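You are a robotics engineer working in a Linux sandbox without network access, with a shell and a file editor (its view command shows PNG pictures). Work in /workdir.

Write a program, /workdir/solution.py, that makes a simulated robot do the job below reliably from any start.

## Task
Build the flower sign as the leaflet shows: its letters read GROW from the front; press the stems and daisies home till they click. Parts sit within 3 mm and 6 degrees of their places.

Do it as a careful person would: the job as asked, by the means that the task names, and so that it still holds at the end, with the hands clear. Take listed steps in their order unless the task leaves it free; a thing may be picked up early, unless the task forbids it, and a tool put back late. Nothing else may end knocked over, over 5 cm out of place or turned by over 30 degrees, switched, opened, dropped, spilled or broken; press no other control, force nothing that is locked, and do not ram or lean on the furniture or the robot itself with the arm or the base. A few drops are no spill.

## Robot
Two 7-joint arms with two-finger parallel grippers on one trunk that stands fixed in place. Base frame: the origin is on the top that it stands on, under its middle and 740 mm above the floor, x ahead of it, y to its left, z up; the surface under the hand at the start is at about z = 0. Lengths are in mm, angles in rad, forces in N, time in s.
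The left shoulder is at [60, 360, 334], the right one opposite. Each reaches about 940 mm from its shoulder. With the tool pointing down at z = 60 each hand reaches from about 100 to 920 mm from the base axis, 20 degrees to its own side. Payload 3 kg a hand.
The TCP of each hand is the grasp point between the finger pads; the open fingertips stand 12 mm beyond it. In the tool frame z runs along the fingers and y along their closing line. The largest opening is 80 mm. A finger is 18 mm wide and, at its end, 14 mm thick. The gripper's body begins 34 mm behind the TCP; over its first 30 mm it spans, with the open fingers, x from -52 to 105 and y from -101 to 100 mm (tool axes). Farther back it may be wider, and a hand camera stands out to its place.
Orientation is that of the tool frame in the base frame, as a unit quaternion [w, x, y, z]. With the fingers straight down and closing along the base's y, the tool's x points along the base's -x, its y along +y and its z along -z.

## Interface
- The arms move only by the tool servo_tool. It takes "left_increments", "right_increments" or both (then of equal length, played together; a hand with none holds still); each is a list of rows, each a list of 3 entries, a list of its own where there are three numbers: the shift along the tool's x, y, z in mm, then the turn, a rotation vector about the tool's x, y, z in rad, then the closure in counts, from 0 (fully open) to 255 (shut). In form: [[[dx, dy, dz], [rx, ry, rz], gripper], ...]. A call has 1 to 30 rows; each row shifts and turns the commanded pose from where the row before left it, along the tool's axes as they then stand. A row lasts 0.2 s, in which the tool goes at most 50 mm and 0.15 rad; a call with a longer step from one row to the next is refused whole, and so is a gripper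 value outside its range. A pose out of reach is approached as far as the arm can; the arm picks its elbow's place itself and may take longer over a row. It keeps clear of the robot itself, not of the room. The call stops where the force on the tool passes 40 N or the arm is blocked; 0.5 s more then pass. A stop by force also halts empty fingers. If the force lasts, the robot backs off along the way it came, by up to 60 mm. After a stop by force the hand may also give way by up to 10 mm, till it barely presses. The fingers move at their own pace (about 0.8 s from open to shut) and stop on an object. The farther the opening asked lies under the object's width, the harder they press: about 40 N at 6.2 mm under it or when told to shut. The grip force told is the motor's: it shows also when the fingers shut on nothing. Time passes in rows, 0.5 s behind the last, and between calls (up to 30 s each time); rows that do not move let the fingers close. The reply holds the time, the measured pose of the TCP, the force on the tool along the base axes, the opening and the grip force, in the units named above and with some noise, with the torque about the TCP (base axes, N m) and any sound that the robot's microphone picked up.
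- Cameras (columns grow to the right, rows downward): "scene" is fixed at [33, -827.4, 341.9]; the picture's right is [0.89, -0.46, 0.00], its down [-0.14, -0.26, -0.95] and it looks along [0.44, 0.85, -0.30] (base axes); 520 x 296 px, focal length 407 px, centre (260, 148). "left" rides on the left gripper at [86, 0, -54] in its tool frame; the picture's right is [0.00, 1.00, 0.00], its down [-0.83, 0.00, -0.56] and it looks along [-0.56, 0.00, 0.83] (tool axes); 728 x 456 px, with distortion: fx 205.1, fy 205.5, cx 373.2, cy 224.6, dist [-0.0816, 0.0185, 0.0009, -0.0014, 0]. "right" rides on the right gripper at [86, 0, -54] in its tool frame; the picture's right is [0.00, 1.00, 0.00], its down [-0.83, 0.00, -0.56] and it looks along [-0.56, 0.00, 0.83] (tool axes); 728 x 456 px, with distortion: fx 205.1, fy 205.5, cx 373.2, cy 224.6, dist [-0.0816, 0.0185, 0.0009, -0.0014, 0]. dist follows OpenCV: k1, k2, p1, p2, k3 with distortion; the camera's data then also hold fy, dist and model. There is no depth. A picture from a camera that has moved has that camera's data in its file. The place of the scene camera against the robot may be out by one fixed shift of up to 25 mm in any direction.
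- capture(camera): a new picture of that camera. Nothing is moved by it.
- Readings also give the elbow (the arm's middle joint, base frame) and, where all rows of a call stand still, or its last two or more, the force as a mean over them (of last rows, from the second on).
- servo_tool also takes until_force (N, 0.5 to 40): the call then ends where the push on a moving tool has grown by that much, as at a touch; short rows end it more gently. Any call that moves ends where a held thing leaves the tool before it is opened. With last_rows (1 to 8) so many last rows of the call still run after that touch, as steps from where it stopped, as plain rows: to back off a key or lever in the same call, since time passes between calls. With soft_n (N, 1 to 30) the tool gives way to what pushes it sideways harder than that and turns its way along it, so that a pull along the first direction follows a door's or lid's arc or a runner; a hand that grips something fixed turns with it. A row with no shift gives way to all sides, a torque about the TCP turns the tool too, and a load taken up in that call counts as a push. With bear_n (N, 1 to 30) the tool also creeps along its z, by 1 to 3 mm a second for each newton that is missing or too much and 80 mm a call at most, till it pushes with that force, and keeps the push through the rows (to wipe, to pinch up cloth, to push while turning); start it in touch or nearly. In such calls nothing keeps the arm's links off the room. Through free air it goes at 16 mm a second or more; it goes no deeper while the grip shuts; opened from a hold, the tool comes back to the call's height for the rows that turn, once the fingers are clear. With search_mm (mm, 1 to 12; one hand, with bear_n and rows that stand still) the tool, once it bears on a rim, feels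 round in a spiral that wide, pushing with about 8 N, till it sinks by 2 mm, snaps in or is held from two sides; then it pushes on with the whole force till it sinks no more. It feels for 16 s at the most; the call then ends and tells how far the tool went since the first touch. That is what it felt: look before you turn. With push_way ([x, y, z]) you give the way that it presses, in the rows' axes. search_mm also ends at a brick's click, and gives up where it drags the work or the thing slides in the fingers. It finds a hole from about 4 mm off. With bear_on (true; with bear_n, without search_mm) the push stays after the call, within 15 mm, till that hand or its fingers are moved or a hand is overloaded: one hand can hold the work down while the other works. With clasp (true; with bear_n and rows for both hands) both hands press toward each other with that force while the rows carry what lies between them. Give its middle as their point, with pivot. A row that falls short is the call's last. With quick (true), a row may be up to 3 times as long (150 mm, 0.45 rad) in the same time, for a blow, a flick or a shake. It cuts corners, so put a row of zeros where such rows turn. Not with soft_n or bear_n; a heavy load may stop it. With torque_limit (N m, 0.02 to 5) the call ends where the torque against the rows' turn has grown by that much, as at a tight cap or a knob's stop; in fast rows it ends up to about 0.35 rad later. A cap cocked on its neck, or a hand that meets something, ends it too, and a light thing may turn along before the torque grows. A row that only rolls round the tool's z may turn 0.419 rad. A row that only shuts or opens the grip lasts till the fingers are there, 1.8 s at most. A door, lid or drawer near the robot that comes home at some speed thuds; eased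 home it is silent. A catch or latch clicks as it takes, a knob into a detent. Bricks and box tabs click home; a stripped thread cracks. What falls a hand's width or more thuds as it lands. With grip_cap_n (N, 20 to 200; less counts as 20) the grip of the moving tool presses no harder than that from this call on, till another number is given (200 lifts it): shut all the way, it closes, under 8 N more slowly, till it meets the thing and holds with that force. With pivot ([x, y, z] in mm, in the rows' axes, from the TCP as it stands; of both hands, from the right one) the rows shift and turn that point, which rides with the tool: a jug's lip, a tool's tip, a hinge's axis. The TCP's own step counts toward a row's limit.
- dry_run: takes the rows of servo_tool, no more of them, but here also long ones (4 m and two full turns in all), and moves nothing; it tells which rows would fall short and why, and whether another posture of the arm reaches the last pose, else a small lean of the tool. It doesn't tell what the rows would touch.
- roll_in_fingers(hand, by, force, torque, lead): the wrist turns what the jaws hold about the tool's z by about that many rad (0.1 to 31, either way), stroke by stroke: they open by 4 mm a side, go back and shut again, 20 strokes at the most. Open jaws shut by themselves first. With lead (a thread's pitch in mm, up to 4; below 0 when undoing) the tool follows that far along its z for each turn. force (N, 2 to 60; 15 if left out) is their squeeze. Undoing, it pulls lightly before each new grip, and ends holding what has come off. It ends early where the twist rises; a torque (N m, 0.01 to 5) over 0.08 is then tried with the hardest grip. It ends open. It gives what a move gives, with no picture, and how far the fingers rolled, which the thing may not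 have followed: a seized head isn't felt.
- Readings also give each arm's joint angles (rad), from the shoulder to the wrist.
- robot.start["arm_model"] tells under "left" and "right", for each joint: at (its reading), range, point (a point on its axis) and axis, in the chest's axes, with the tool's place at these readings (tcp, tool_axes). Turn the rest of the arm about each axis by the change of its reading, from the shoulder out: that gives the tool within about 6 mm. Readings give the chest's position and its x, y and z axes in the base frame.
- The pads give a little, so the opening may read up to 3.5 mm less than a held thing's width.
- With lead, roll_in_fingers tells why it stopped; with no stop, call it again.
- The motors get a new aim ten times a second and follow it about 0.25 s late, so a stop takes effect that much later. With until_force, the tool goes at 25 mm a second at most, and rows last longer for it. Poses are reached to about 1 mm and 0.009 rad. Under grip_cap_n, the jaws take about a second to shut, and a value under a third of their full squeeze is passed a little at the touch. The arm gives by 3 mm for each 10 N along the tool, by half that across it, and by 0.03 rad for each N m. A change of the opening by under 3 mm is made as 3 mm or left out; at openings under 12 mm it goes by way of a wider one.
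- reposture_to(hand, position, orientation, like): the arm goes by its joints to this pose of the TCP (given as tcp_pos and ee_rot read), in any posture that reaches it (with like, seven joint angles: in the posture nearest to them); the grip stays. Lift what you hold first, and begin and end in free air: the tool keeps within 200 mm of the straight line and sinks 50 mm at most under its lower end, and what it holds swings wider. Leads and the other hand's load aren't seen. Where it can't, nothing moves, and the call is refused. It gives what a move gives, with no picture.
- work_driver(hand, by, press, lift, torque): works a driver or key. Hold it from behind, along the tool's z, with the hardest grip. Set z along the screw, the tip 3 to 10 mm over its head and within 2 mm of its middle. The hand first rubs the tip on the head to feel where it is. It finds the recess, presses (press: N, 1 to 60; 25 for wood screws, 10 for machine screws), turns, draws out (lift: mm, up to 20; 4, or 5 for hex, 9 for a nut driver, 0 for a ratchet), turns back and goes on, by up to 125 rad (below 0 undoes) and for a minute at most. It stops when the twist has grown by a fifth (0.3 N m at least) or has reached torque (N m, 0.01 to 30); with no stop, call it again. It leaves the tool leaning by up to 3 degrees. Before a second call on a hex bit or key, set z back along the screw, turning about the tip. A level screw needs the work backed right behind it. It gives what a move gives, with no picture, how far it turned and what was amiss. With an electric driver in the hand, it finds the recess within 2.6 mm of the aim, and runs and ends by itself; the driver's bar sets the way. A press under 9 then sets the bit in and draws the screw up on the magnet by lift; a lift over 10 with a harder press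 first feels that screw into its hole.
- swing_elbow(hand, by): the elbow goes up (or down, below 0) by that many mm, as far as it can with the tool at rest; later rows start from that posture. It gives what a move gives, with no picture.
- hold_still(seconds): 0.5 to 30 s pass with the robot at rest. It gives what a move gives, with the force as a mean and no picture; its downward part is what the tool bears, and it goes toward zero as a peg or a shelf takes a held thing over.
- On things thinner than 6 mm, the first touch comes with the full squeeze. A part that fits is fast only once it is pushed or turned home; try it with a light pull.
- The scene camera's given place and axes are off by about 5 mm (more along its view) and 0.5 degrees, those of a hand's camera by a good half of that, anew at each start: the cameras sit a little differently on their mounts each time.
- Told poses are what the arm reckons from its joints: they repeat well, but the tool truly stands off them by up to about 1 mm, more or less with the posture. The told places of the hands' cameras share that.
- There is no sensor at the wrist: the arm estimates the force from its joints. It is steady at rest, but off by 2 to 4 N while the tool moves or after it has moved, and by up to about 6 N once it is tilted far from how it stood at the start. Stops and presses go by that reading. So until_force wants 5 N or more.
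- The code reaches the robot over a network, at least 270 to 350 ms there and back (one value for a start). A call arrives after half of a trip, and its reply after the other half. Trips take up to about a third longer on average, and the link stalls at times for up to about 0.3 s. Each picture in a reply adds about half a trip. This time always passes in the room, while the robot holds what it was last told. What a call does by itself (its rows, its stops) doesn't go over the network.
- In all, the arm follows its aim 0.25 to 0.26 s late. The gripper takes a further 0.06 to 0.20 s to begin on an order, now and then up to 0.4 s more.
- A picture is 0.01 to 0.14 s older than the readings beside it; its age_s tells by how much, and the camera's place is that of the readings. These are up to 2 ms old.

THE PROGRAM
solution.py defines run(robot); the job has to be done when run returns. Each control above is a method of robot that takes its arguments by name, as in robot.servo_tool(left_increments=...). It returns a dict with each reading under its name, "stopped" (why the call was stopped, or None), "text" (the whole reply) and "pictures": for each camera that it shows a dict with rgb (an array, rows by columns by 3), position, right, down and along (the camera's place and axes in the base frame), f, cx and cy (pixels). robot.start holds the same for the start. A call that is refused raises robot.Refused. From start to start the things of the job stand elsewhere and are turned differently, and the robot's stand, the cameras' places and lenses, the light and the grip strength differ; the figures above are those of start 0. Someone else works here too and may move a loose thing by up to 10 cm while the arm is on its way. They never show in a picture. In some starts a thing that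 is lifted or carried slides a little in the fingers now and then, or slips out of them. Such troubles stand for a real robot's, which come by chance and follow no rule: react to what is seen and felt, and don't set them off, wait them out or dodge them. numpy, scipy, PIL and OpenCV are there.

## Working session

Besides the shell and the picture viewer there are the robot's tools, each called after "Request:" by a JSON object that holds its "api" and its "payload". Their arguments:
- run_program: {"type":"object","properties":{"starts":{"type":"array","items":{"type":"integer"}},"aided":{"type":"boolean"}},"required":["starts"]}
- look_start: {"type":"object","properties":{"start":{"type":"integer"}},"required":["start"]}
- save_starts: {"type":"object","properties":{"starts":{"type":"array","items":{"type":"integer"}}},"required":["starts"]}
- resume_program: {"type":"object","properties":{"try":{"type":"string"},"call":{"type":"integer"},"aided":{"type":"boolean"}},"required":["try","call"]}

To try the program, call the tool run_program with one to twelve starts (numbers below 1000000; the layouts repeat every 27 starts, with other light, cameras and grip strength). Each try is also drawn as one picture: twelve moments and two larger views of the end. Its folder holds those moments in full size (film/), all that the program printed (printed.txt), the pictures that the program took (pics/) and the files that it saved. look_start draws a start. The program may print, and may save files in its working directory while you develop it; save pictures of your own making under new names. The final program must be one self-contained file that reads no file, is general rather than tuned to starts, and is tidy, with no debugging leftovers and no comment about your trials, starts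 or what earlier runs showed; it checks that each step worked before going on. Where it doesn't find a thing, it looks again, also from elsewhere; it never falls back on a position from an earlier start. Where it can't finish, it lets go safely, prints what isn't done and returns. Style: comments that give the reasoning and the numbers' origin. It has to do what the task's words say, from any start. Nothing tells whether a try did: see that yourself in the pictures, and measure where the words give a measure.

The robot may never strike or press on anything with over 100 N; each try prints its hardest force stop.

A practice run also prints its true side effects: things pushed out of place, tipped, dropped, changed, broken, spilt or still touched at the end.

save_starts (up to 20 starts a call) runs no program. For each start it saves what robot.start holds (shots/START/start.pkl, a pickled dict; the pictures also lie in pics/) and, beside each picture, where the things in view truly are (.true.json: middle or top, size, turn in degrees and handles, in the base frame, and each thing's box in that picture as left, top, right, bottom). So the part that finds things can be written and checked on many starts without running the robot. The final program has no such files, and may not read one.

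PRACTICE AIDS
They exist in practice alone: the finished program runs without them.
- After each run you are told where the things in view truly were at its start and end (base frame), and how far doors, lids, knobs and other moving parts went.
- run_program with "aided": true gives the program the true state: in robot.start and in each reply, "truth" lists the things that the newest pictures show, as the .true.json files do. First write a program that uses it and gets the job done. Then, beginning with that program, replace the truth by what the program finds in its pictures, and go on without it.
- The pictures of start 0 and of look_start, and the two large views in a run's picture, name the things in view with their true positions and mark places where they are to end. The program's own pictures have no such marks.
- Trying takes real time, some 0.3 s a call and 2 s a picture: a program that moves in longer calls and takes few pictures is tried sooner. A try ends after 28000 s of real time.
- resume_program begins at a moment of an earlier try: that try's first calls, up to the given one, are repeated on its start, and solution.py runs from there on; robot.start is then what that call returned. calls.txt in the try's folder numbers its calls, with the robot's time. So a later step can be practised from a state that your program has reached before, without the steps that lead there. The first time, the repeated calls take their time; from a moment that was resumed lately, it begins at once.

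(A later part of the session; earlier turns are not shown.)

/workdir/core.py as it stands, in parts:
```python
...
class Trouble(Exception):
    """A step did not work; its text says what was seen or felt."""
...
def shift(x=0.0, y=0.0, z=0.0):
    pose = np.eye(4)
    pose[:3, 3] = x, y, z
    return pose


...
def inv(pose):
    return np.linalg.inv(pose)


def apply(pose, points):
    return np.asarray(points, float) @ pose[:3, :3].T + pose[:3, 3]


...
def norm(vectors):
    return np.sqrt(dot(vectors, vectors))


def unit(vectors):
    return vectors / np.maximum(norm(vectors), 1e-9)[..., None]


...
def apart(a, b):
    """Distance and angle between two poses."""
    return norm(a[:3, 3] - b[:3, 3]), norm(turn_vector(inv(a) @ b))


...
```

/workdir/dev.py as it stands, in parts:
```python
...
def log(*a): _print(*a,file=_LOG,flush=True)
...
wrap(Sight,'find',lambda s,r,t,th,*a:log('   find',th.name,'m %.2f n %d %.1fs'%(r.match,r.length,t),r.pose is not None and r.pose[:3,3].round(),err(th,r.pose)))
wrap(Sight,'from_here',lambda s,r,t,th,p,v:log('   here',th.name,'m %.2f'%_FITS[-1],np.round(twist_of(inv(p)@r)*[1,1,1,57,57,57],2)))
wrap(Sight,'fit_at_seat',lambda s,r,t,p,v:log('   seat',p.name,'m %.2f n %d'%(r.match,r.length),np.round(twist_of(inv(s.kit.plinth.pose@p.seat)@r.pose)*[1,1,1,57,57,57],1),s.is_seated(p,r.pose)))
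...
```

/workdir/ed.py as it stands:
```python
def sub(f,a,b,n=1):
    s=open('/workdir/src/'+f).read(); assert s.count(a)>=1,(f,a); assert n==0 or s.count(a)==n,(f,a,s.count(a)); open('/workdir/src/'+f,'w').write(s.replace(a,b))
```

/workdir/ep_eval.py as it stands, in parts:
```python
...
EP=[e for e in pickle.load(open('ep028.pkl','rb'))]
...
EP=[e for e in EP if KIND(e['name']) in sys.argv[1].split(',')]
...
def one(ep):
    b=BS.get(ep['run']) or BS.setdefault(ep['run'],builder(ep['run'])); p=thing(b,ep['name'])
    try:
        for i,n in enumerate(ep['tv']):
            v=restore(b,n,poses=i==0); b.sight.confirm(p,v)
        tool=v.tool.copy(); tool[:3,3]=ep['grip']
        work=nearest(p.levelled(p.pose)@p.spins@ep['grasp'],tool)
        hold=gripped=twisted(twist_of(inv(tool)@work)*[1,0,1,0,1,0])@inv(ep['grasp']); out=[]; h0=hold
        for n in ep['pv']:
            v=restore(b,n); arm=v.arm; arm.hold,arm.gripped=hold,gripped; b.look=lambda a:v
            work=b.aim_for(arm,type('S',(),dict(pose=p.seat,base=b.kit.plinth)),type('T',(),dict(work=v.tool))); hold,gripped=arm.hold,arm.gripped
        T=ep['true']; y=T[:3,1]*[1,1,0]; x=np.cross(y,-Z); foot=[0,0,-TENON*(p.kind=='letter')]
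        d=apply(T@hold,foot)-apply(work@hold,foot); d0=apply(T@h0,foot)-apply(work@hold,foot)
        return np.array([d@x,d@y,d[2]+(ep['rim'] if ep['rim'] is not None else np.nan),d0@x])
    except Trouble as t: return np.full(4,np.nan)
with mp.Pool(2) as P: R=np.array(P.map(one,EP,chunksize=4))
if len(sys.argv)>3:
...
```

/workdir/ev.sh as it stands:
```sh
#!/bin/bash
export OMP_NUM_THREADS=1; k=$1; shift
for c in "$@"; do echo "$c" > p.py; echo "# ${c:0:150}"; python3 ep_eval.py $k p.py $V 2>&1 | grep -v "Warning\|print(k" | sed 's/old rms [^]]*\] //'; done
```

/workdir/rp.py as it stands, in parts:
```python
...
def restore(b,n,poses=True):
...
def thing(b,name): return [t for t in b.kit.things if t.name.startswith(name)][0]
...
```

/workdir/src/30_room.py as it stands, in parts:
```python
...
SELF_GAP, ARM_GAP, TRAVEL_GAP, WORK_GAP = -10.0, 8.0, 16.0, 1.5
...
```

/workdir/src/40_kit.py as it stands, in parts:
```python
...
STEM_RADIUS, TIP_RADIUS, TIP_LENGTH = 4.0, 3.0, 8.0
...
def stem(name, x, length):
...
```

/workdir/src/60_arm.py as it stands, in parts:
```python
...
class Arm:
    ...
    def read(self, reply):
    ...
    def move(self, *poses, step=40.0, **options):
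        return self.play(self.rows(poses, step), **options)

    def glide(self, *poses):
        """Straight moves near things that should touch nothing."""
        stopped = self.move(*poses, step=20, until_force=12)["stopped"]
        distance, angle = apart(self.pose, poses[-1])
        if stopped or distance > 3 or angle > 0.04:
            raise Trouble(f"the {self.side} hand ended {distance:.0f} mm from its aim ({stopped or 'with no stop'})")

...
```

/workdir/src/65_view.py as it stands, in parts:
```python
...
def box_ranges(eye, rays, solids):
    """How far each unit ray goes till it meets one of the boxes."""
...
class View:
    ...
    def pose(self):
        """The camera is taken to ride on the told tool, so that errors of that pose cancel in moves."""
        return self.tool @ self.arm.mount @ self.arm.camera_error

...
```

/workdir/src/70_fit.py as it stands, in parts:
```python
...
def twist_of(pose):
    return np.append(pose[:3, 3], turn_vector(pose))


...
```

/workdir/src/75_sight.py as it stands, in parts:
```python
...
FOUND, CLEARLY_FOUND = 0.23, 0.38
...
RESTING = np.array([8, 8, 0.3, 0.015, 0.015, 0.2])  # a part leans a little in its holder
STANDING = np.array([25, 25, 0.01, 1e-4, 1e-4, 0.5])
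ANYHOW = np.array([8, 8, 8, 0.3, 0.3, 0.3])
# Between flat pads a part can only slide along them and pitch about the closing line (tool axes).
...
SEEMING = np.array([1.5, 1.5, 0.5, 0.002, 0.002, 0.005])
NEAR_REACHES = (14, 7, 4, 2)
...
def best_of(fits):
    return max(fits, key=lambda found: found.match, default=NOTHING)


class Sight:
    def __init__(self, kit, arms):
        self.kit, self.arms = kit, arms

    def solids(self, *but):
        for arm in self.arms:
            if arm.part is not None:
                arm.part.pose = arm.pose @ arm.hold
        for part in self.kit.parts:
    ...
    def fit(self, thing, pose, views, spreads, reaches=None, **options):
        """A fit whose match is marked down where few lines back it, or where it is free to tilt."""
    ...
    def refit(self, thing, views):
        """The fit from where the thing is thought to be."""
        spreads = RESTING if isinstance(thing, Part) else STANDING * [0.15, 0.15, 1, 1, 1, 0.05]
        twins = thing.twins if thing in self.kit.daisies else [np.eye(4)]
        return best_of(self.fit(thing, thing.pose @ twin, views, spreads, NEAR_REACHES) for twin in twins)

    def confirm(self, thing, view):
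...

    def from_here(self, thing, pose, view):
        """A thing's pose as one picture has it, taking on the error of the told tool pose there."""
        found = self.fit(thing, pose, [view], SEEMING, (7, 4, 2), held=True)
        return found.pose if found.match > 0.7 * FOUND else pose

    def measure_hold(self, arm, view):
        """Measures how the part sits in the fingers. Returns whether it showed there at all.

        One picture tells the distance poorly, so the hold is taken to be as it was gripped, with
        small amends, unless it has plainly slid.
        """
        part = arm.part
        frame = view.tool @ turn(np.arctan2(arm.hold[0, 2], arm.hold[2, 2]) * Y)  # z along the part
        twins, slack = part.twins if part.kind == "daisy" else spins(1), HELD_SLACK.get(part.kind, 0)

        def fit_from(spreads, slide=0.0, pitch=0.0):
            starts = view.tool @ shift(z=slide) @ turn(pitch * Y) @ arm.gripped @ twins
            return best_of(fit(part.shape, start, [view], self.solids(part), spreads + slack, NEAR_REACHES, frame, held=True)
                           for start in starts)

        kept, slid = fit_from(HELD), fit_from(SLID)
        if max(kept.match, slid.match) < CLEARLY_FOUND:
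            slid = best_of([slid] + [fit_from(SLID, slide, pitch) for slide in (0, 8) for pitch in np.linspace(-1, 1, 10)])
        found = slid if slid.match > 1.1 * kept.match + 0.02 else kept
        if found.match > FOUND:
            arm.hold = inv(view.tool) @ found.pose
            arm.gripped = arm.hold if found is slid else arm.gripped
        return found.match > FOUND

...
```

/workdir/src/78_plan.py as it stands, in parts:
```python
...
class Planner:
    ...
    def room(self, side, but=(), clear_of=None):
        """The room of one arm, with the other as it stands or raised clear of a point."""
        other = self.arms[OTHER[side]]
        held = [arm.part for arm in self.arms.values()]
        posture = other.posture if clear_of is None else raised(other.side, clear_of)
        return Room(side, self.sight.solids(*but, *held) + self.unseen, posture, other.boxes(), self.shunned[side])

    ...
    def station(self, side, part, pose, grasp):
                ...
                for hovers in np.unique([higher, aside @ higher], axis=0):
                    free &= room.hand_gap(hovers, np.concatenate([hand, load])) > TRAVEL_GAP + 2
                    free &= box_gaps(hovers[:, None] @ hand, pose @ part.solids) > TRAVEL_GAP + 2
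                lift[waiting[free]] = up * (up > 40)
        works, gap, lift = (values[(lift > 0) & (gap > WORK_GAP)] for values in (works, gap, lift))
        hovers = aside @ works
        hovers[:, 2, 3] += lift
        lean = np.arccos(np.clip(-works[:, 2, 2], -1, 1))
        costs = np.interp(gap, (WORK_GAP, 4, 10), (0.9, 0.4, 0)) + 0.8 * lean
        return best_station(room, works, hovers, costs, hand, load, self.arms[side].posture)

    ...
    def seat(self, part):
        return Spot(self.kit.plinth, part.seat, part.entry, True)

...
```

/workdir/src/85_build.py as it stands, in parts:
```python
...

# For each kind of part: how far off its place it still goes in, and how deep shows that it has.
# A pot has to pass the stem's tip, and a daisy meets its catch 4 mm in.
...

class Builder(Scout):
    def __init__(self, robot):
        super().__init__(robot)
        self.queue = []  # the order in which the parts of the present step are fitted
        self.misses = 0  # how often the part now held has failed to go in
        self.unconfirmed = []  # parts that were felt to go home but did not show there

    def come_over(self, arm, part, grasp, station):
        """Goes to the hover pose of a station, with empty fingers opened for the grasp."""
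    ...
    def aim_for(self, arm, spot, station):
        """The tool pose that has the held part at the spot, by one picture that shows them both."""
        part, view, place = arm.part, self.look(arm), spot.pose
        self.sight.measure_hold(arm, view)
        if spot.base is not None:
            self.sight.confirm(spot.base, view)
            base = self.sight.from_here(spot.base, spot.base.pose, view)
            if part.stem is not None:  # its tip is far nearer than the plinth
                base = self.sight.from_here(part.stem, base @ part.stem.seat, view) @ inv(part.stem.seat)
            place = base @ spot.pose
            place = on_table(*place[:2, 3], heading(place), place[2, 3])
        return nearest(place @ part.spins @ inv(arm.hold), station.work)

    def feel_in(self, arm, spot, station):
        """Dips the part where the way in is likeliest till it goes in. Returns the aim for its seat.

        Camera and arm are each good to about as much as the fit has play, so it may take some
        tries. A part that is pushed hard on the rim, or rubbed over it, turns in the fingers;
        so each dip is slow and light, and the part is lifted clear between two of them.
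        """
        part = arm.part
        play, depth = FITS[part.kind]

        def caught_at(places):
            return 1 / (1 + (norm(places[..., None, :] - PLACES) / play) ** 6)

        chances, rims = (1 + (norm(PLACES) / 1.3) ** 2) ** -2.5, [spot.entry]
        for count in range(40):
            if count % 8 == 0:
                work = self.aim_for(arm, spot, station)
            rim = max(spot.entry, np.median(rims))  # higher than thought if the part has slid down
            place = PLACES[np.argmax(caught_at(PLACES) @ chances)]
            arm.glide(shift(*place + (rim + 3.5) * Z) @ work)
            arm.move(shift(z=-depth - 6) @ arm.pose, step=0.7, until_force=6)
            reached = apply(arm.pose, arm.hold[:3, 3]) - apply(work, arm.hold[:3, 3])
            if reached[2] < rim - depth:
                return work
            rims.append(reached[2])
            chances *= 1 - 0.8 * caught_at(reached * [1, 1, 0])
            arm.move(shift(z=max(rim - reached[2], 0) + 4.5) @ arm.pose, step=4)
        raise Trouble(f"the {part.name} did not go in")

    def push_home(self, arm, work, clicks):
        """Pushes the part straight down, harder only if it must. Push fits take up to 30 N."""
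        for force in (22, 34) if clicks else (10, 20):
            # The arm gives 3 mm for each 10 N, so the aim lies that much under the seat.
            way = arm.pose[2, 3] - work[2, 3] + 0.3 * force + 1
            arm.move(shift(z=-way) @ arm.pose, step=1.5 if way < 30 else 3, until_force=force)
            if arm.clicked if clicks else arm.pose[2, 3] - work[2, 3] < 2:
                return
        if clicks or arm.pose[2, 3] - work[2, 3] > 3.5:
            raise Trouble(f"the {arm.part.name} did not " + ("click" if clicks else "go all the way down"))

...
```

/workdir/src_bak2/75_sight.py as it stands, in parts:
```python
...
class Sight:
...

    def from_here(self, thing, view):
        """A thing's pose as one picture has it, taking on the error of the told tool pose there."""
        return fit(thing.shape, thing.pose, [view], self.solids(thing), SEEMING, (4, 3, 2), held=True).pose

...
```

```bash
cd /workdir; python3 - <<'E'
from ed import sub
sub('75_sight.py','''        spreads = RESTING if isinstance(thing, Part) else STANDING * [0.15, 0.15, 1, 1, 1, 0.05]
        twins = thing.twins if thing in self.kit.daisies else [np.eye(4)]
        return best_of(self.fit(thing, thing.pose @ twin, views, spreads, NEAR_REACHES) for twin in twins)
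''','''        if not isinstance(thing, Part):
            return kept_unless_beaten(*(self.fit(thing, thing.pose, views, spreads, NEAR_REACHES) for spreads in (UNMOVED, NUDGED)))
        twins = thing.twins if thing in self.kit.daisies else [np.eye(4)]
        return best_of(self.fit(thing, thing.pose @ twin, views, RESTING, NEAR_REACHES) for twin in twins)
''')
sub('75_sight.py','''ANYHOW = np''','''# A thing that was measured before is amended by little, so that one poor picture does not spoil that.
UNMOVED, NUDGED = np.array([[0.7, 0.7, 0.01, 1e-4, 1e-4, 0.004], [4, 4, 0.01, 1e-4, 1e-4, 0.025]])
ANYHOW = np''')
sub('75_sight.py','''class Sight:''','''def kept_unless_beaten(kept, other):
    return other if other.match > 1.1 * kept.match + 0.02 else kept


class Sight:''')
sub('75_sight.py','found = slid if slid.match > 1.1 * kept.match + 0.02 else kept','found = kept_unless_beaten(kept, slid)')
sub('85_build.py','''            base = self.sight.from_here(spot.base, spot.base.pose, view)
            if part.stem is not None:  # its tip is far nearer than the plinth
                base = self.sight.from_here(part.stem, base @ part.stem.seat, view) @ inv(part.stem.seat)
            place = base @ spot.pose
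''','''            # From as high as a stem's tip, one picture tells less than all that is known already.
            place = (spot.base.pose if part.stem else self.sight.from_here(spot.base, view)) @ spot.pose
''')
sub('75_sight.py','''    def from_here(self, thing, pose, view):''','''    def from_here(self, thing, view):''')
sub('75_sight.py','''        found = self.fit(thing, pose, [view], SEEMING, (7, 4, 2), held=True)
        return found.pose if found.match > 0.7 * FOUND else pose
''','''        found = self.fit(thing, thing.pose, [view], SEEMING, (7, 4, 2), held=True)
        return found.pose if found.match > FOUND else thing.pose
''')
s=open('ep_eval.py').read()
s=s.replace("v=restore(b,n); arm=v.arm;","v=restore(b,n); pl=b.kit.plinth; pl.pose=b.own if getattr(b,'own',None) is not None and apart(b.own,pl.pose)[0]<5 else pl.pose; arm=v.arm;").replace("hold,gripped=arm.hold,arm.gripped","hold,gripped=arm.hold,arm.gripped; b.own=pl.pose")
s=s.replace("with mp.Pool(2) as P: R=np.array(P.map(one,EP,chunksize=4))","def many(run): return [one(e) for e in EP if e['run']==run]\nwith mp.Pool(2) as P: R=np.array(sum(P.map(many,sorted({e['run'] for e in EP}),chunksize=1),[]))")
open('ep_eval.py','w').write(s)
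s=open('dev.py').read(); s=s.replace("lambda s,r,t,th,p,v:log('   here',th.name,'m %.2f'%_FITS[-1],np.round(twist_of(inv(p)@r)","lambda s,r,t,th,v:log('   here',th.name,'m %.2f'%_FITS[-1],np.round(twist_of(inv(th.pose)@r)"); open('dev.py','w').write(s)
E
./ev.sh letter,stem,daisy,pot pass "UNMOVED[[0,1,5]]=.4,.4,.002"
```

```text
# pass
letter 49 lost 0 new mean [0.14 0.04 0.52 0.16] rms [0.9  0.33 0.72 0.85] max [2.37 0.85 1.48 2.01]
stem 30 lost 0 new mean [-0.21 -0.1  -0.1  -0.33] rms [1.2  0.4  0.45 1.58] max [3.14 0.99 0.82 3.65]
daisy 24 lost 1 new mean [ 0.44  0.17 -1.15  0.49] rms [0.69 0.57 1.31 0.74] max [1.52 1.61 2.09 1.77]
pot 22 lost 0 new mean [-0.2  -0.05   nan -0.11] rms [0.49 0.49  nan 0.69] max [1.15 0.98  nan 1.82]
# UNMOVED[[0,1,5]]=.4,.4,.002
letter 49 lost 0 new mean [0.21 0.04 0.52 0.22] rms [0.97 0.33 0.72 0.91] max [2.39 0.85 1.46 1.99]
stem 30 lost 0 new mean [-0.21 -0.08 -0.1  -0.34] rms [1.19 0.4  0.45 1.57] max [3.13 1.01 0.86 3.65]
daisy 24 lost 1 new mean [ 0.47  0.21 -1.15  0.52] rms [0.7  0.65 1.31 0.75] max [1.44 2.11 2.09 1.73]
pot 22 lost 0 new mean [-0.21 -0.03   nan -0.12] rms [0.61 0.51  nan 0.78] max [1.52 0.98  nan 2.03]
```

```bash
cd /workdir; python3 - <<'E'
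from ed import sub
import re
s=open('src/85_build.py').read()
a=s.index('# For each kind of part: how far off'); b=s.index('class Builder')
s=s[:a]+'''# How each kind of part sinks under a light touch: how far off its place it still goes in, how deep
# it then goes, and how much farther a chamfer reaches. A pot has to get past the stem's tip; a daisy
# stops at its catch.
Funnel = namedtuple("Funnel", "play depth chamfer")
FUNNELS = {"letter": Funnel(0.6, 5.0, 1.8), "stem": Funnel(0.55, 5.0, 0.5),
           "pot": Funnel(1.2, TIP_LENGTH + 3, 0.0), "daisy": Funnel(1.6, 1.7, 0.0)}
# Where the way in may truly lie from the aim, along the pads and across them, and how high its rim may be.
# The camera looks along the pads, so the aim is less than half as good that way.
PLACES = np.array(list(itertools.product(np.linspace(-5, 5, 41), np.linspace(-2.5, 2.5, 21))))
RIMS = np.linspace(-3, 6, 37)
FIRST_CHANCES = np.outer((1 + norm(PLACES / [1.9, 0.85]) ** 2) ** -2.5, (1 + (RIMS / 1.1) ** 2) ** -2)


'''+s[b:]
a=s.index('    def feel_in'); b=s.index('    def push_home')
s=s[:a]+'''    def feel_in(self, arm, spot, station):
        """Dips the part where the way in is likeliest till it goes in. Returns the aim for its seat.

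        Camera and arm are each good to about as much as the fit has play, so it may take some
        tries, and the depth of each tells more of where to go. A part that is pushed hard on the
        rim, or rubbed over it, turns in the fingers; so each dip is slow and light, and the part
        is lifted clear between two of them.
        """
        play, depth, chamfer = FUNNELS[arm.part.kind]
        catches = 1 / (1 + (norm(PLACES[:, None] - PLACES) / play) ** 6)
        chances = FIRST_CHANCES / FIRST_CHANCES.sum()
        for count in range(32):
            if count % 8 == 0:
                work = self.aim_for(arm, spot, station)
            axes = np.array([unit(np.cross(Z, work[:3, 1])), unit(work[:3, 1] * [1, 1, 0])])
            rim = spot.entry + chances.sum(axis=0) @ RIMS
            arm.glide(shift(*PLACES[np.argmax(catches @ chances.sum(axis=1))] @ axes + (rim + 3.5) * Z) @ work)
            arm.move(shift(z=-depth - 6) @ arm.pose, step=0.7, until_force=6)
            reached = apply(arm.pose, arm.hold[:3, 3]) - apply(work, arm.hold[:3, 3])
            off = norm(PLACES - axes @ reached) - play
            sinks = np.where(off < 0, depth, np.maximum(chamfer - off, 0))
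            misfits = reached[2] - (spot.entry + RIMS - sinks[:, None])
            chances = chances * (0.02 + (1 + (misfits / 0.5) ** 2) ** -1.5)
            chances /= chances.sum()
            if reached[2] < rim - max(3, depth - 1.5) or chances[off < 0].sum() > 0.8:
                return work
            arm.move(shift(z=max(rim - reached[2], 0) + 4.5) @ arm.pose, step=4)
        raise Trouble(f"the {arm.part.name} did not go in")

'''+s[b:]
open('src/85_build.py','w').write(s)
sub('78_plan.py','''        costs = np.interp(gap, (WORK_GAP, 4, 10), (0.9, 0.4, 0)) + 0.8 * lean
''','''        # The camera should see where the part enters; for a stem nothing else tells where its foot is.
        eyes = (works @ self.arms[side].mount)[:, :3, 3] - pose[:3, 3]
        hidden = sum(box_ranges(pose[:3, 3] + (part.entry + 1) * Z, unit(eyes + way * works[:, :3, 1]), room.solids) < 120
                     for way in (-20, 20)) if len(works) else 0
        costs = np.interp(gap, (WORK_GAP, 4, 10), (0.9, 0.4, 0)) + 0.8 * lean + (0.6 if part.kind == "stem" else 0.1) * hidden
''')
E
cat src/50_reach.py | sed -n 1,150p; sed -n 60,127p src/30_room.py
```

```text
# --------------------------------------------------------------------------------------------
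# Choosing postures and the ways between them.
# --------------------------------------------------------------------------------------------

JOINT_MARGIN = 0.05  # rad kept from a joint's end
# A station: the tool's pose at the work, and the free pose and posture from which it goes there.
Station = namedtuple("Station", "cost choice work hover posture")


def posture_cost(side, postures):
    """Low for joints well inside their ranges and an elbow that is up."""
    cramped = np.maximum(0, 1 - joint_room(postures) / 0.45) ** 2
    elbow = link_frames(side, postures)[:, 4, 2, 3]
    # With the wrist bent past straight the joints run fast, and getting there takes long.
    bent_back = np.clip((0.25 - postures[:, 5]) / 0.25, 0, 1)
    return cramped.sum(axis=1) + np.maximum(0, 600 - elbow) / 400 + 0.4 * bent_back


def best_station(room, works, hovers, costs, hand, load, now):
    """The best of several straight ways from a hover pose to a work pose, or None.

    The hand's gaps to the things are the caller's business. Postures are tried in the order of
    their cost, a few at a time, as checking one takes far longer than finding it.
    """
    if not len(works):
        return None
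    for station in room.shunned:
        near = (norm(works[:, :3, 3] - station.work[:3, 3]) < 15) & (norm(turn_vector(inv(station.work) @ works)) < 0.18)
        costs = costs + 1.2 * near
    postures, choice = postures_for(room.side, works)
    cost = costs[choice] + posture_cost(room.side, postures) + 0.04 * norm(postures - now)
    order = np.argsort(cost)
    order = order[joint_room(postures[order]).min(axis=1) > JOINT_MARGIN]
    best = None
    for batch in np.split(order, [n for n in (12, 48, 150, 400, 800, 1600) if n < len(order)]):
        if not len(batch) or best is not None and cost[batch[0]] > best.cost - 0.1:
            break
        slack = room.arm_slack(postures[batch], hand)
        batch, slack = batch[slack > 0], slack[slack > 0]
        way, cramp, last = postures[batch], 0 * slack, slack
        for part in (0.5, 1.0):
            if not len(batch):
                break
            way, arrived = follow(room.side, way, (1 - part) * works[choice[batch]] + part * hovers[choice[batch]])
            last = room.arm_slack(way, np.concatenate([hand, load]))
            slack = np.minimum(slack, last)
            cramp = np.maximum(cramp, posture_cost(room.side, way) - posture_cost(room.side, postures[batch]))
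            keep = arrived & (slack > 0) & (joint_room(way).min(axis=1) > JOINT_MARGIN)
            batch, way, slack, cramp, last = (values[keep] for values in (batch, way, slack, cramp, last))
        if len(batch):
            total = cost[batch] + cramp + np.interp(slack, (0, 8, 15, 30), (7, 4, 1, 0))
            total += np.interp(last - SPARE, (-8, 0, 6), (2, 0.5, 0))
            total += sum(np.exp(-(norm(way - station.posture) / 0.5) ** 2) for station in room.shunned)
            i = np.argmin(total)
            if best is None or total[i] < best.cost:
                k = choice[batch[i]]
                best = Station(total[i], k, works[k], hovers[k], way[i])
    return best


READY = np.array([0, -0.3, 0, 1.8, 0, 1.6, 0])  # the hand points down, half a metre over the table
SWEEP = np.array([750, 750, 550, 550, 280, 330, 130.0])  # about how many mm the hand goes for a radian of each joint


class WayFinder:
    """Finds postures, joined by straight lines in the joints, that lead from start to goal.

    As things may have been moved, the hand keeps over a height between its ends. Tight ends are
    put up with, but from there the gaps are to widen till they have a berth to spare.
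    """

    def __init__(self, room, start, goal, hand, height, widening, berth):
        self.room, self.hand, self.height, self.widening, self.berth = room, hand, height, widening, berth
        self.ends = np.array([start, goal])
        self.tools = link_frames(room.side, self.ends)[:, 8]
        self.slack = room.travel_slack(self.ends, hand)

    def underside(self, poses):
        solids = poses[:, None] @ self.hand
        return np.min(solids[..., 2, 3] - np.abs(solids[..., 2, :3]).sum(axis=-1), axis=1)

    def is_clear(self, postures):
        poses = link_frames(self.room.side, postures)[:, 8]
        ramps = self.underside(self.tools) + norm(poses[:, None, :2, 3] - self.tools[:, :2, 3]) - 25
        wanted = np.minimum(self.slack - 2, 0) + self.widening * norm((postures[:, None] - self.ends) * SWEEP)
        free = self.room.travel_slack(postures, self.hand) > np.minimum(wanted.min(axis=1), self.berth)
        return free & (self.underside(poses) > np.minimum(ramps.min(axis=1), self.height))

    def reach(self, a, b):
        """How far it is clear from one posture toward another: b itself if all the way."""
        line = np.linspace(a, b, int(norm((b - a) * SWEEP) / 16) + 2)
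        for first in range(1, len(line), 20):
            clear = self.is_clear(line[first:first + 20])
            if not clear.all():
                return line[max(first + np.argmin(clear) - 2, 0)]
        return b

    def shortest_through(self, nodes):
        """The shortest way is checked leg by leg, and blocked legs are struck out till one is left."""
        nodes = np.concatenate([self.ends, nodes[self.is_clear(nodes) & (joint_room(nodes).min(axis=1) > 0)]])
        lengths, clear = norm((nodes[:, None] - nodes) * SWEEP) + 150, set()  # each stop counts as 150 mm
        while (came_from := dijkstra(lengths, indices=1, return_predecessors=True)[1])[0] >= 0:
            way = [0]
            while way[-1] != 1:
                way.append(came_from[way[-1]])
            for i, j in zip(way, way[1:]):
                if (i, j) not in clear and not np.array_equal(self.reach(nodes[i], nodes[j]), nodes[j]):
                    lengths[i, j] = lengths[j, i] = 0
                    break
                clear |= {(i, j), (j, i)}
            else:
                return nodes[way]
        return None

    def grow_trees(self, count):
        """Grows a tree of legs from each end, toward random aims and the other tree, till they meet."""
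        random, trees = np.random.default_rng(0), [[[end]] for end in self.ends]
        for _ in range(count):
            trees.reverse()
            aim = trees[0][random.integers(len(trees[0]))][-1] + random.choice([0.3, 0.8]) * random.normal(size=7)
            aim = np.clip(aim, LOWEST + 0.1, HIGHEST - 0.1)
            for tree in trees:
                branch = tree[np.argmin(norm((np.array([branch[-1] for branch in tree]) - aim) * SWEEP))]
                aim = self.reach(branch[-1], aim)
                tree.append(branch + [aim])
            if np.array_equal(trees[0][-1][-1], aim):
                return np.array(trees[0][-1][1:-1] + trees[1][-1][1:])
        return None

    def way(self, effort):
        """The way, or None. Most lead by the ends lifted straight up, or unfolded toward READY."""
        if self.slack[1] < -SPARE - 2:
            return None
        lifted = [follow(self.room.side, self.ends, shift(z=up) @ self.tools)[0] for up in (70, 160, 260)]
        unfolded = [self.ends + part * (READY - self.ends) * [0, 1, 0, 1, 0, 1, 0] for part in (0.5, 1.0)]
        nodes = np.concatenate(lifted + unfolded + [[READY]])
        way = self.shortest_through(nodes)
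        grown = self.grow_trees(effort) if way is None else None
        return way if grown is None else self.shortest_through(np.concatenate([nodes, grown]))


def short_legs(side, a, b):
    """Splits a leg till the tool stays well within what reposture_to allows (200 mm aside, 50 down)."""
    track = link_frames(side, np.linspace(a, b, 15))[:, 8][:, :3, 3]
    aside = norm(track - np.linspace(track[0], track[-1], 15)).max()
    if aside < 150 and track[:, 2].min() > min(track[0, 2], track[-1, 2]) - 35:
        return [b]
    return short_legs(side, a, (a + b) / 2) + short_legs(side, (a + b) / 2, b)


# The left arm is the mirror image: that flips z in links 2, 4 and 6, and y in the others.
MIRROR = {"right": 1.0, "left": np.where(np.isin(LINK, (2, 4, 6))[:, None], [1, 1, -1], [1, -1, 1])}
FEET = np.concatenate([FOOT[side] @ boxes((-160, 20, -100, 100, 0, 40), (-130, 0, -75, 75, 40, 125)) for side in SIDES])
# The robot keeps its hands out of a drum round each foot; dry runs show how large it is.
GUARDS = np.concatenate([FOOT[side] @ column(96, 144, 8) for side in SIDES])
# What never moves: the table, and the mast between the arms with its foot, its plate and its
# pole, which leans back by 0.225 rad.
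FIXED = np.concatenate([boxes((-1500, 1500, -1500, 1500, -100, 0), (-125, 73, -26, 26, 92, 107)), column(48, 92),
                        shift(-3, 0, 107) @ turn(-0.225 * Y) @ column(16, 800)])

# Least gaps in mm: robot to itself, links to things, hand to things on its way and at its work.
SELF_GAP, ARM_GAP, TRAVEL_GAP, WORK_GAP = -10.0, 8.0, 16.0, 1.5
# The shapes only roughly match those of the robot's own guard: it stops a servo move at a gap of
# -10 to 5 mm, where a dry run has the last word, and refuses a change of posture under 14 mm.
SPARE = 14.0 - SELF_GAP


def hand_boxes(opening):
    finger = shift(y=opening / 2) @ FINGER
    return np.concatenate([PALM, finger, spins(2)[1] @ finger])


def as_guarded(hand):
    """The robot's guard takes the palm, the small box and the fingers for larger than they look."""
    extra = np.pad([5.0, 0, 8, 0, 0, 8, 8, 8, 8], (0, len(hand) - 9))[:, None]
    return hand * np.pad(1 + extra / norm(np.swapaxes(hand[:, :3, :3], 1, 2)), ((0, 0), (0, 1)), constant_values=1)[:, None]


def limb_balls(side, frames):
    frames = frames[:, LINK]
    middles = (frames[..., :3, :3] @ (LIMBS[:, 1:4] * MIRROR[side])[..., None])[..., 0] + frames[..., :3, 3]
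    return np.concatenate([middles, np.broadcast_to(LIMBS[:, 4:], (len(frames), len(LIMBS), 1))], axis=2)


def gaps_between(balls, others):
    return norm(balls[..., :, None, :3] - others[..., None, :, :3]) - balls[..., :, None, 3] - others[..., None, :, 3]


class Room:
    """What one arm has to keep clear of: the things on the table and the rest of the robot."""

    def __init__(self, side, things, other_posture, other_hand, shunned):
        self.side, self.shunned = side, shunned
        self.things = np.concatenate([FIXED, *things])
        frames = link_frames(OTHER[side], other_posture)
        self.balls = limb_balls(OTHER[side], frames)[0]
        self.solids = frames[0, 8] @ as_guarded(other_hand)

    def hand_gap(self, poses, hand):
        """The gap from the hand's boxes to the things, at each tool pose."""
        return box_gaps(np.asarray(poses)[:, None] @ hand, self.things)

    def arm_slack(self, postures, hand):
        """By how much each posture keeps more than the least gaps, that of hand to things aside."""
        frames = link_frames(self.side, postures)
        balls, hand = limb_balls(self.side, frames), frames[:, 8, None] @ as_guarded(hand)
        moving = balls[:, LINK >= 2]
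        robot = [gaps_between(balls[:, LINK <= 2], balls[:, LINK >= 5]), gaps_between(moving, self.balls),
                 ball_gaps(balls[:, LINK <= 5], hand), ball_gaps(self.balls, hand), ball_gaps(moving, self.solids)]
        own = np.min([gaps.min(axis=(1, 2)) for gaps in robot] + [box_gaps(hand, np.concatenate([self.solids, GUARDS]))], axis=0)
        # The gap to things is better known than that to the guard, so a millimetre there counts double.
        return np.minimum(own - SELF_GAP, 2 * (ball_gaps(moving, self.things).min(axis=(1, 2)) - ARM_GAP))

    def travel_slack(self, postures, hand):
        poses = link_frames(self.side, postures)[:, 8]
        return np.minimum(self.arm_slack(postures, hand) - SPARE, self.hand_gap(poses, hand) - TRAVEL_GAP)
```

```bash
cd /workdir; ls; wc -l src/*.py; cat build.sh mk.sh pl.sh
```

```text
C.pkl
__pycache__
bd.py
build.sh
cal0.pkl
cal0.py
cols.pkl
core.py
data.py
dev.py
devlog.py
e1.py
e10.py
e11.py
e2.py
e3.py
e3lib.py
e4.py
e5.py
e6.py
e7.py
e8.py
e9.py
ed.py
ep028.pkl
ep_eval.py
ep_make.py
ev.sh
geo.py
guard.pkl
kin.py
layouts.pkl
lf.sh
lg.sh
lib0.py
lq.sh
mk.sh
mklay.py
mont.py
ms.py
o1.txt
o2.txt
p.py
p_focus.py
p_len.py
p_v1.py
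pics
pl.sh
r1.pkl
r2.pkl
res.pkl
rp.py
runs
shots
sl.sh
solution.py
src
src_bak1
src_bak2
src_bak3
start0
t1.py
t10.py
t11.py
t12.py
t13.py
t14.py
t15.py
t16.py
t17.py
t18.py
t19.py
t2.py
t20.py
t21.py
t22.py
t23.py
t24.py
t25.py
t26.py
t27.py
t28.py
t29.py
t3.py
t30.py
t31.py
t32.py
t33.py
t34.py
t35.py
t36.py
t37.py
t38.py
t39.py
t4.py
t40.py
t41.py
t42.py
t43.py
t44.py
t45.py
t46.py
t47.py
t48.py
t49.py
t5.py
t50.py
t51.py
t52.py
t53.py
t54.py
t55.py
t56.py
t57.py
t58.py
t6.py
t7.py
t8.py
t9.py
t_dbg.py
t_guard.py
t_guard2.py
t_guard3.py
t_guard4.py
t_guard5.py
t_ik.py
t_legs.py
t_ov.py
t_plan.py
t_reach.py
t_ref.py
tab.py
tab2.py
truthkit.py
v
w1.pkl
w2.pkl
    92 src/10_poses.py
    96 src/20_kinematics.py
   127 src/30_room.py
   115 src/35_shapes.py
   231 src/40_kit.py
   150 src/50_reach.py
   116 src/60_arm.py
   160 src/65_view.py
   158 src/70_fit.py
    76 src/72_search.py
   209 src/75_sight.py
   251 src/78_plan.py
   161 src/80_job.py
   215 src/85_build.py
  2157 total
#!/bin/bash
# usage: build.sh [tail files]
cd /workdir; cat src/[0-9]*.py "$@" > solution.py; python3 -m py_compile solution.py && wc -l solution.py
#!/bin/bash
cd /workdir; cat src/[0-9]*.py > core.py
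#!/bin/bash
cd /workdir; (OMP_NUM_THREADS=1 python3 t_plan.py $1 > o1.txt 2>&1 &  OMP_NUM_THREADS=1 python3 t_plan.py $2 > o2.txt 2>&1; wait); cat o1.txt o2.txt | cut -c1-260
```

```bash
cd /workdir; cat src/78_plan.py
```

```text
# --------------------------------------------------------------------------------------------
# Planning: which arm takes a part with which grasp, and where it looks from.
# --------------------------------------------------------------------------------------------

NO_LOAD = boxes()
TOWERS = np.concatenate([FOOT[side] @ column(75, 400) for side in SIDES])  # the arms' upright parts
# A place for a part, in the frame of a base (None: the table), and how deep the part goes in there.
Spot = namedtuple("Spot", "base pose entry is_seat", defaults=[False])
# A way to take or leave a part, and the spot that it is taken to. Costs under EASY are everyday work.
Option = namedtuple("Option", "cost side grasp station spot", defaults=[None])
EASY = 3.3


def pose_of(spot):
    return spot.pose if spot.base is None else spot.base.pose @ spot.pose


def openings_for(grasp):
    """From the opening that is best to the narrowest that will do, which is 2.5 mm clear on each side."""
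    return np.minimum(80.0, grasp.width + np.array([9, 7, 5]))


def grasp_of(arm):
    return Grasp(inv(arm.hold), arm.opening + 1, 0.0)


def raised(side, point):
    """An arm out of the way: nearly upright, its shoulder's narrow side toward the point."""
    way = inv(FOOT[side])[:2, 3] + point[:2]
    return np.array([np.arctan2(way[1], way[0]) * SIGN[side][0], -0.25, 0, 0.7, 0, 1.6, 0])


class Planner:
    def __init__(self, kit, arms, sight):
        self.kit, self.arms, self.sight = kit, arms, sight
        self.shunned = {side: [] for side in SIDES}  # stations where work went wrong
        self.unseen = [boxes((-1000, 1000, -1000, 1000, 0, 250))]  # kept out of till the table has been seen
        self.bare_table = np.zeros((0, 3))  # points where the pictures showed nothing but the top

    def room(self, side, but=(), clear_of=None):
        """The room of one arm, with the other as it stands or raised clear of a point."""
        other = self.arms[OTHER[side]]
        held = [arm.part for arm in self.arms.values()]
        posture = other.posture if clear_of is None else raised(other.side, clear_of)
        return Room(side, self.sight.solids(*but, *held) + self.unseen, posture, other.boxes(), self.shunned[side])

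    def stops(self, arm, posture):
        """The postures by which an arm gets to this one: on a roomy way if there is one."""
        # Nothing but the leaflet (265 mm) stands higher than the finished sign (157 mm).
        high = 290 if self.kit.leaflet.pose is None else 165
        for height, widening, berth, effort in ((high, 0.15, 14, 200), (high, 0.06, 0, 800), (0, 0.0, 0, 1000)):
            way = WayFinder(self.room(arm.side), arm.posture, posture, arm.boxes(), height, widening, berth).way(effort)
            if way is not None:
                return [stop for a, b in zip(way, way[1:]) for stop in short_legs(arm.side, a, b)]
        raise Trouble(f"there is no clear way for the {arm.side} arm")

    def viewpoint(self, thing, point, distance, dislike):
        """The best arm and station for a picture of a point; dislike rates the directions of view."""
        best = None
        solids = np.concatenate([FIXED, TOWERS, *self.sight.solids(thing, *[arm.part for arm in self.arms.values()])])
        for side, arm in self.arms.items():
            tools = np.concatenate([spins(24) @ turn(np.radians(lean) * Y) @ DOWN for lean in (-15, 0, 15, 34)])
            cameras = tools @ arm.mount
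            ways = cameras[:, :3, 2]
            tools[:, :3, 3] = point - distance * ways - cameras[:, :3, 3]
            room = self.room(side, clear_of=point)
            # An arm that holds a part does the looking itself: to make way it would have to lift it high.
            costs = dislike(ways) + 4.0 * (box_ranges(point, -ways, solids) < distance) + 6.0 * (self.arms[OTHER[side]].part is not None)
            free = room.hand_gap(tools, arm.boxes()) > TRAVEL_GAP + 10
            station = best_station(room, tools[free], tools[free], costs[free], arm.boxes(), NO_LOAD, arm.posture)
            if station:
                cost = station.cost + 0.002 * norm(arm.pose[:3, 3] - point)
                best = Option(cost, side, None, station) if best is None or cost < best.cost else best
        return best

    def station(self, side, part, pose, grasp):
        """The best way for one arm to take or leave the part at a pose with this grasp, or None."""
        works = part.levelled(pose) @ part.spins @ grasp.pose
        works = works[works[:, 2, 2] < 0.1]
        if not len(works) or norm(pose[:2, 3] - FOOT[side][:2, 3]) > 1000:
            return None
        room = self.room(side, but=[part], clear_of=pose[:3, 3])
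        hand, load = hand_boxes(openings_for(grasp)[-1]), inv(grasp.pose) @ part.solids
        works = works[box_gaps(works[:, None] @ as_guarded(hand), GUARDS) > SELF_GAP]
        gap = room.hand_gap(works, hand)
        works, gap = works[gap > WORK_GAP], gap[gap > WORK_GAP]
        lift = np.zeros(len(works))
        # Near an arm's foot the hand hovers a little farther out, where the guard lets it travel.
        aside = shift(*sum(30 * unit(way) * (norm(way) < 260) for way in (pose[:2, 3] - foot[:2, 3] for foot in FOOT.values())))
        for up in range(25, 260, 20):
            waiting = np.nonzero((lift == 0) & (gap > WORK_GAP))[0]
            if len(waiting):
                higher = shift(z=up) @ works[waiting]
                gap[waiting] = np.minimum(gap[waiting], room.hand_gap(higher, hand))
                free = np.ones(len(waiting), bool)
                for hovers in np.unique([higher, aside @ higher], axis=0):
                    free &= room.hand_gap(hovers, np.concatenate([hand, load])) > TRAVEL_GAP + 2
                    free &= box_gaps(hovers[:, None] @ hand, pose @ part.solids) > TRAVEL_GAP + 2
                lift[waiting[free]] = up * (up > 40)
        works, gap, lift = (values[(lift > 0) & (gap > WORK_GAP)] for values in (works, gap, lift))
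        hovers = aside @ works
        hovers[:, 2, 3] += lift
        lean = np.arccos(np.clip(-works[:, 2, 2], -1, 1))
        # The camera should see where the part enters; for a stem nothing else tells where its foot is.
        eyes = (works @ self.arms[side].mount)[:, :3, 3] - pose[:3, 3]
        hidden = sum(box_ranges(pose[:3, 3] + (part.entry + 1) * Z, unit(eyes + way * works[:, :3, 1]), room.solids) < 120
                     for way in (-20, 20)) if len(works) else 0
        costs = np.interp(gap, (WORK_GAP, 4, 10), (0.9, 0.4, 0)) + 0.8 * lean + (0.6 if part.kind == "stem" else 0.1) * hidden
        return best_station(room, works, hovers, costs, hand, load, self.arms[side].posture)

    def gap_on_way_down(self, side, part, work, hover, opening):
        way = [shift(z=up) @ work for up in np.arange(0, hover[2, 3] - work[2, 3] + 10, 10)]
        return self.room(side, but=[part]).hand_gap(way, hand_boxes(opening)).min()

    def opening(self, side, part, grasp, station):
        """The widest opening that leaves 3 mm to the things, or as much as the narrowest leaves."""
        gaps = np.array([self.gap_on_way_down(side, part, station.work, station.hover, opening) for opening in openings_for(grasp)])
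        return openings_for(grasp)[np.argmax(gaps > min(3, gaps[-1] - 0.3))]

    def options(self, part, pose):
        """All arms and grasps that work at the pose, the best first."""
        grasps = part.grasps if pose[2, 2] > np.cos(0.15) else part.grasps + part.odd_grasps
        found = [(side, grasp, self.station(side, part, pose, grasp)) for side in SIDES for grasp in grasps]
        return sorted((Option(station.cost + grasp.cost, side, grasp, station) for side, grasp, station in found if station),
                      key=lambda option: option.cost)

    def seat(self, part):
        return Spot(self.kit.plinth, part.seat, part.entry, True)

    def best_to(self, spot, part, options, limit=np.inf):
        """The best of the options whose grasp also works at the spot, with the cost of both; or None."""
        best = None
        for option in options:
            if option.cost + option.grasp.cost + 0.2 < limit:
                station = self.station(option.side, part, pose_of(spot), option.grasp)
                if station and option.cost + option.grasp.cost + station.cost < limit:
                    limit = option.cost + option.grasp.cost + station.cost
                    best = option._replace(cost=limit, spot=spot)
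        return best

    def handiest(self, spots, part, sides):
        """The free ones of the spots, those first that are open and at a good reach for these arms."""
        rated = []
        for spot in spots:
            pose = pose_of(spot)
            gap = box_gaps((pose @ part.solids)[None], np.concatenate([FEET, FIXED[1:], *self.sight.solids(part, spot.base)]))[0]
            if gap > (30 if spot.base is None else 8):
                rated.append((sum((norm(pose[:2, 3] - FOOT[side][:2, 3]) - 480) ** 2 for side in sides) - 500 * gap, spot))
        return [spot for _, spot in sorted(rated, key=lambda pair: pair[0])]

    def table_spots(self, part, sides, poses, count):
        """The poses at so many places on the bare table that lie well apart."""
        chosen = []
        for spot in self.handiest([Spot(None, shift(*point), 0.0) for point in self.bare_table], part, sides):
            if len(chosen) < count and all(apart(spot.pose, other)[0] > 90 for other in chosen):
                chosen.append(spot.pose)
        return [Spot(None, place @ pose, 0.0) for place in chosen for pose in poses]

    def spots(self, part, sides):
        """Free places where the part can be stood, the best first."""
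        kit = self.kit
        if part.kind == "letter":
            slots = [(kit.letter_holder, shift(x, y, HOLDER_TOP)) for x in (-47, 0, 47) for y in (-35, 35)]
            slots += [(kit.plinth, other.seat) for other in kit.letters if {part.name, other.name} == {"G", "O"}]  # same tenon
            slots = [Spot(base, pose @ twin, TENON) for base, pose in slots for twin in part.twins]
        else:
            slots = [Spot(kit.flower_holder, shift(x, 40, HOLDER_PLATE), 20.0) for x in (-40, 40) if part.kind == "stem"]
        slots = self.handiest([slot for slot in slots if slot.base.pose is not None], part, sides)
        if part.kind == "letter":  # at a pinch it stands on its tenons
            return slots + self.table_spots(part, sides, shift(z=TENON) @ spins(6), 3)
        return slots if part.kind == "stem" else self.table_spots(part, sides, spins(1), 12)

    def relay(self, part, takes, limit=np.inf):
        """The best of the takes to a spot from which a new grasp gets the part to its seat; or None."""
        leaves, best = takes and self.options(part, pose_of(self.seat(part))), None
        for spot in self.spots(part, (takes[0].side, leaves[0].side)) if leaves else []:
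            trouble = 3.0 if spot.base is None and part.kind == "letter" else 1.0
            second = self.best_to(spot, part, leaves[:10], limit - trouble)
            first = second and self.best_to(spot, part, takes[:16], limit - trouble)
            if first:
                limit = max(first.cost, second.cost) + trouble
                best = first._replace(cost=limit)
                if limit < EASY + 1:
                    break
        return best

    def lay_down(self, part, takes):
        """The best of the takes to lay a fallen part on the open table, where there is room for a better grasp."""
        for lay in part.lays if takes else []:
            for spot in self.table_spots(part, SIDES, spins(4) @ lay, 3):
                found = self.best_to(spot, part, takes[:16])
                if found:
                    return found._replace(cost=found.cost + 5)
        return None

    def take(self, part):
        """The best way to take a part toward its seat, or None."""
        takes = self.options(part, part.pose)
        direct = self.best_to(self.seat(part), part, takes)
        if direct and direct.cost < EASY + 1:
            return direct
        return self.relay(part, takes, direct.cost if direct else np.inf) or direct or (None if part.is_upright() else self.lay_down(part, takes))

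    def order(self, parts):
        """The parts in an order in which none shuts out a later one, and the hardest is about easiest."""
        places = [part.pose for part in parts]

        @functools.cache
        def cost(part, place, later):
            for other in parts:
                other.fitted = other is not part and other not in dict(later)
            for other, its_place in later + ((part, place),):
                other.pose = places[its_place]
            take = self.take(part)
            return take.cost if take else np.inf

        def search(pending, limit):
            for i, (part, place) in enumerate(pending):
                later = pending[:i] + pending[i + 1:]
                rest = search(later, limit) if cost(part, place, later) < limit else None
                if rest is not None:
                    return [(part, place)] + rest
            return None if pending else []

        def crowding(pair):  # a seat near an arm's foot leaves the hand few choices, so it is tried first
            return min(norm(pose_of(self.seat(pair[0]))[:2, 3] - FOOT[side][:2, 3]) for side in SIDES)

        # The pots are alike, so either may go on either stem.
        shares = itertools.permutations(range(len(parts))) if parts[0].kind == "pot" else [range(len(parts))]
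        starts = [tuple(sorted(zip(parts, share), key=crowding)) for share in shares]
        found = next(filter(None, (search(start, limit) for limit in (EASY, 4.3, 5.5, 7, 10, 100) for start in starts)), None)
        for part, place in found or starts[0]:
            part.fitted, part.pose = False, places[place]
        if not found:
            for part in parts:
                part.lose()  # one of them may have been misjudged, so they are looked at anew
            raise Trouble("no way was found to bring the " + " and the ".join(part.name for part in parts) + " into place")
        return [part for part, _ in found]

    def new_spot(self, arm, toward_seat):
        """Where the held part can go as it is held: its seat, a spot for a new grasp, or any spot."""
        part = arm.part
        held = [Option(0.0, arm.side, grasp_of(arm), None)]
        found = toward_seat and (self.best_to(self.seat(part), part, held) or self.relay(part, held))
        found = found or next(filter(None, (self.best_to(spot, part, held) for spot in self.spots(part, [arm.side]))), None)
        found = found or self.lay_down(part, held)
        if not found:
            raise Trouble(f"there is no place where the {part.name} can be set down")
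        return found.spot
```

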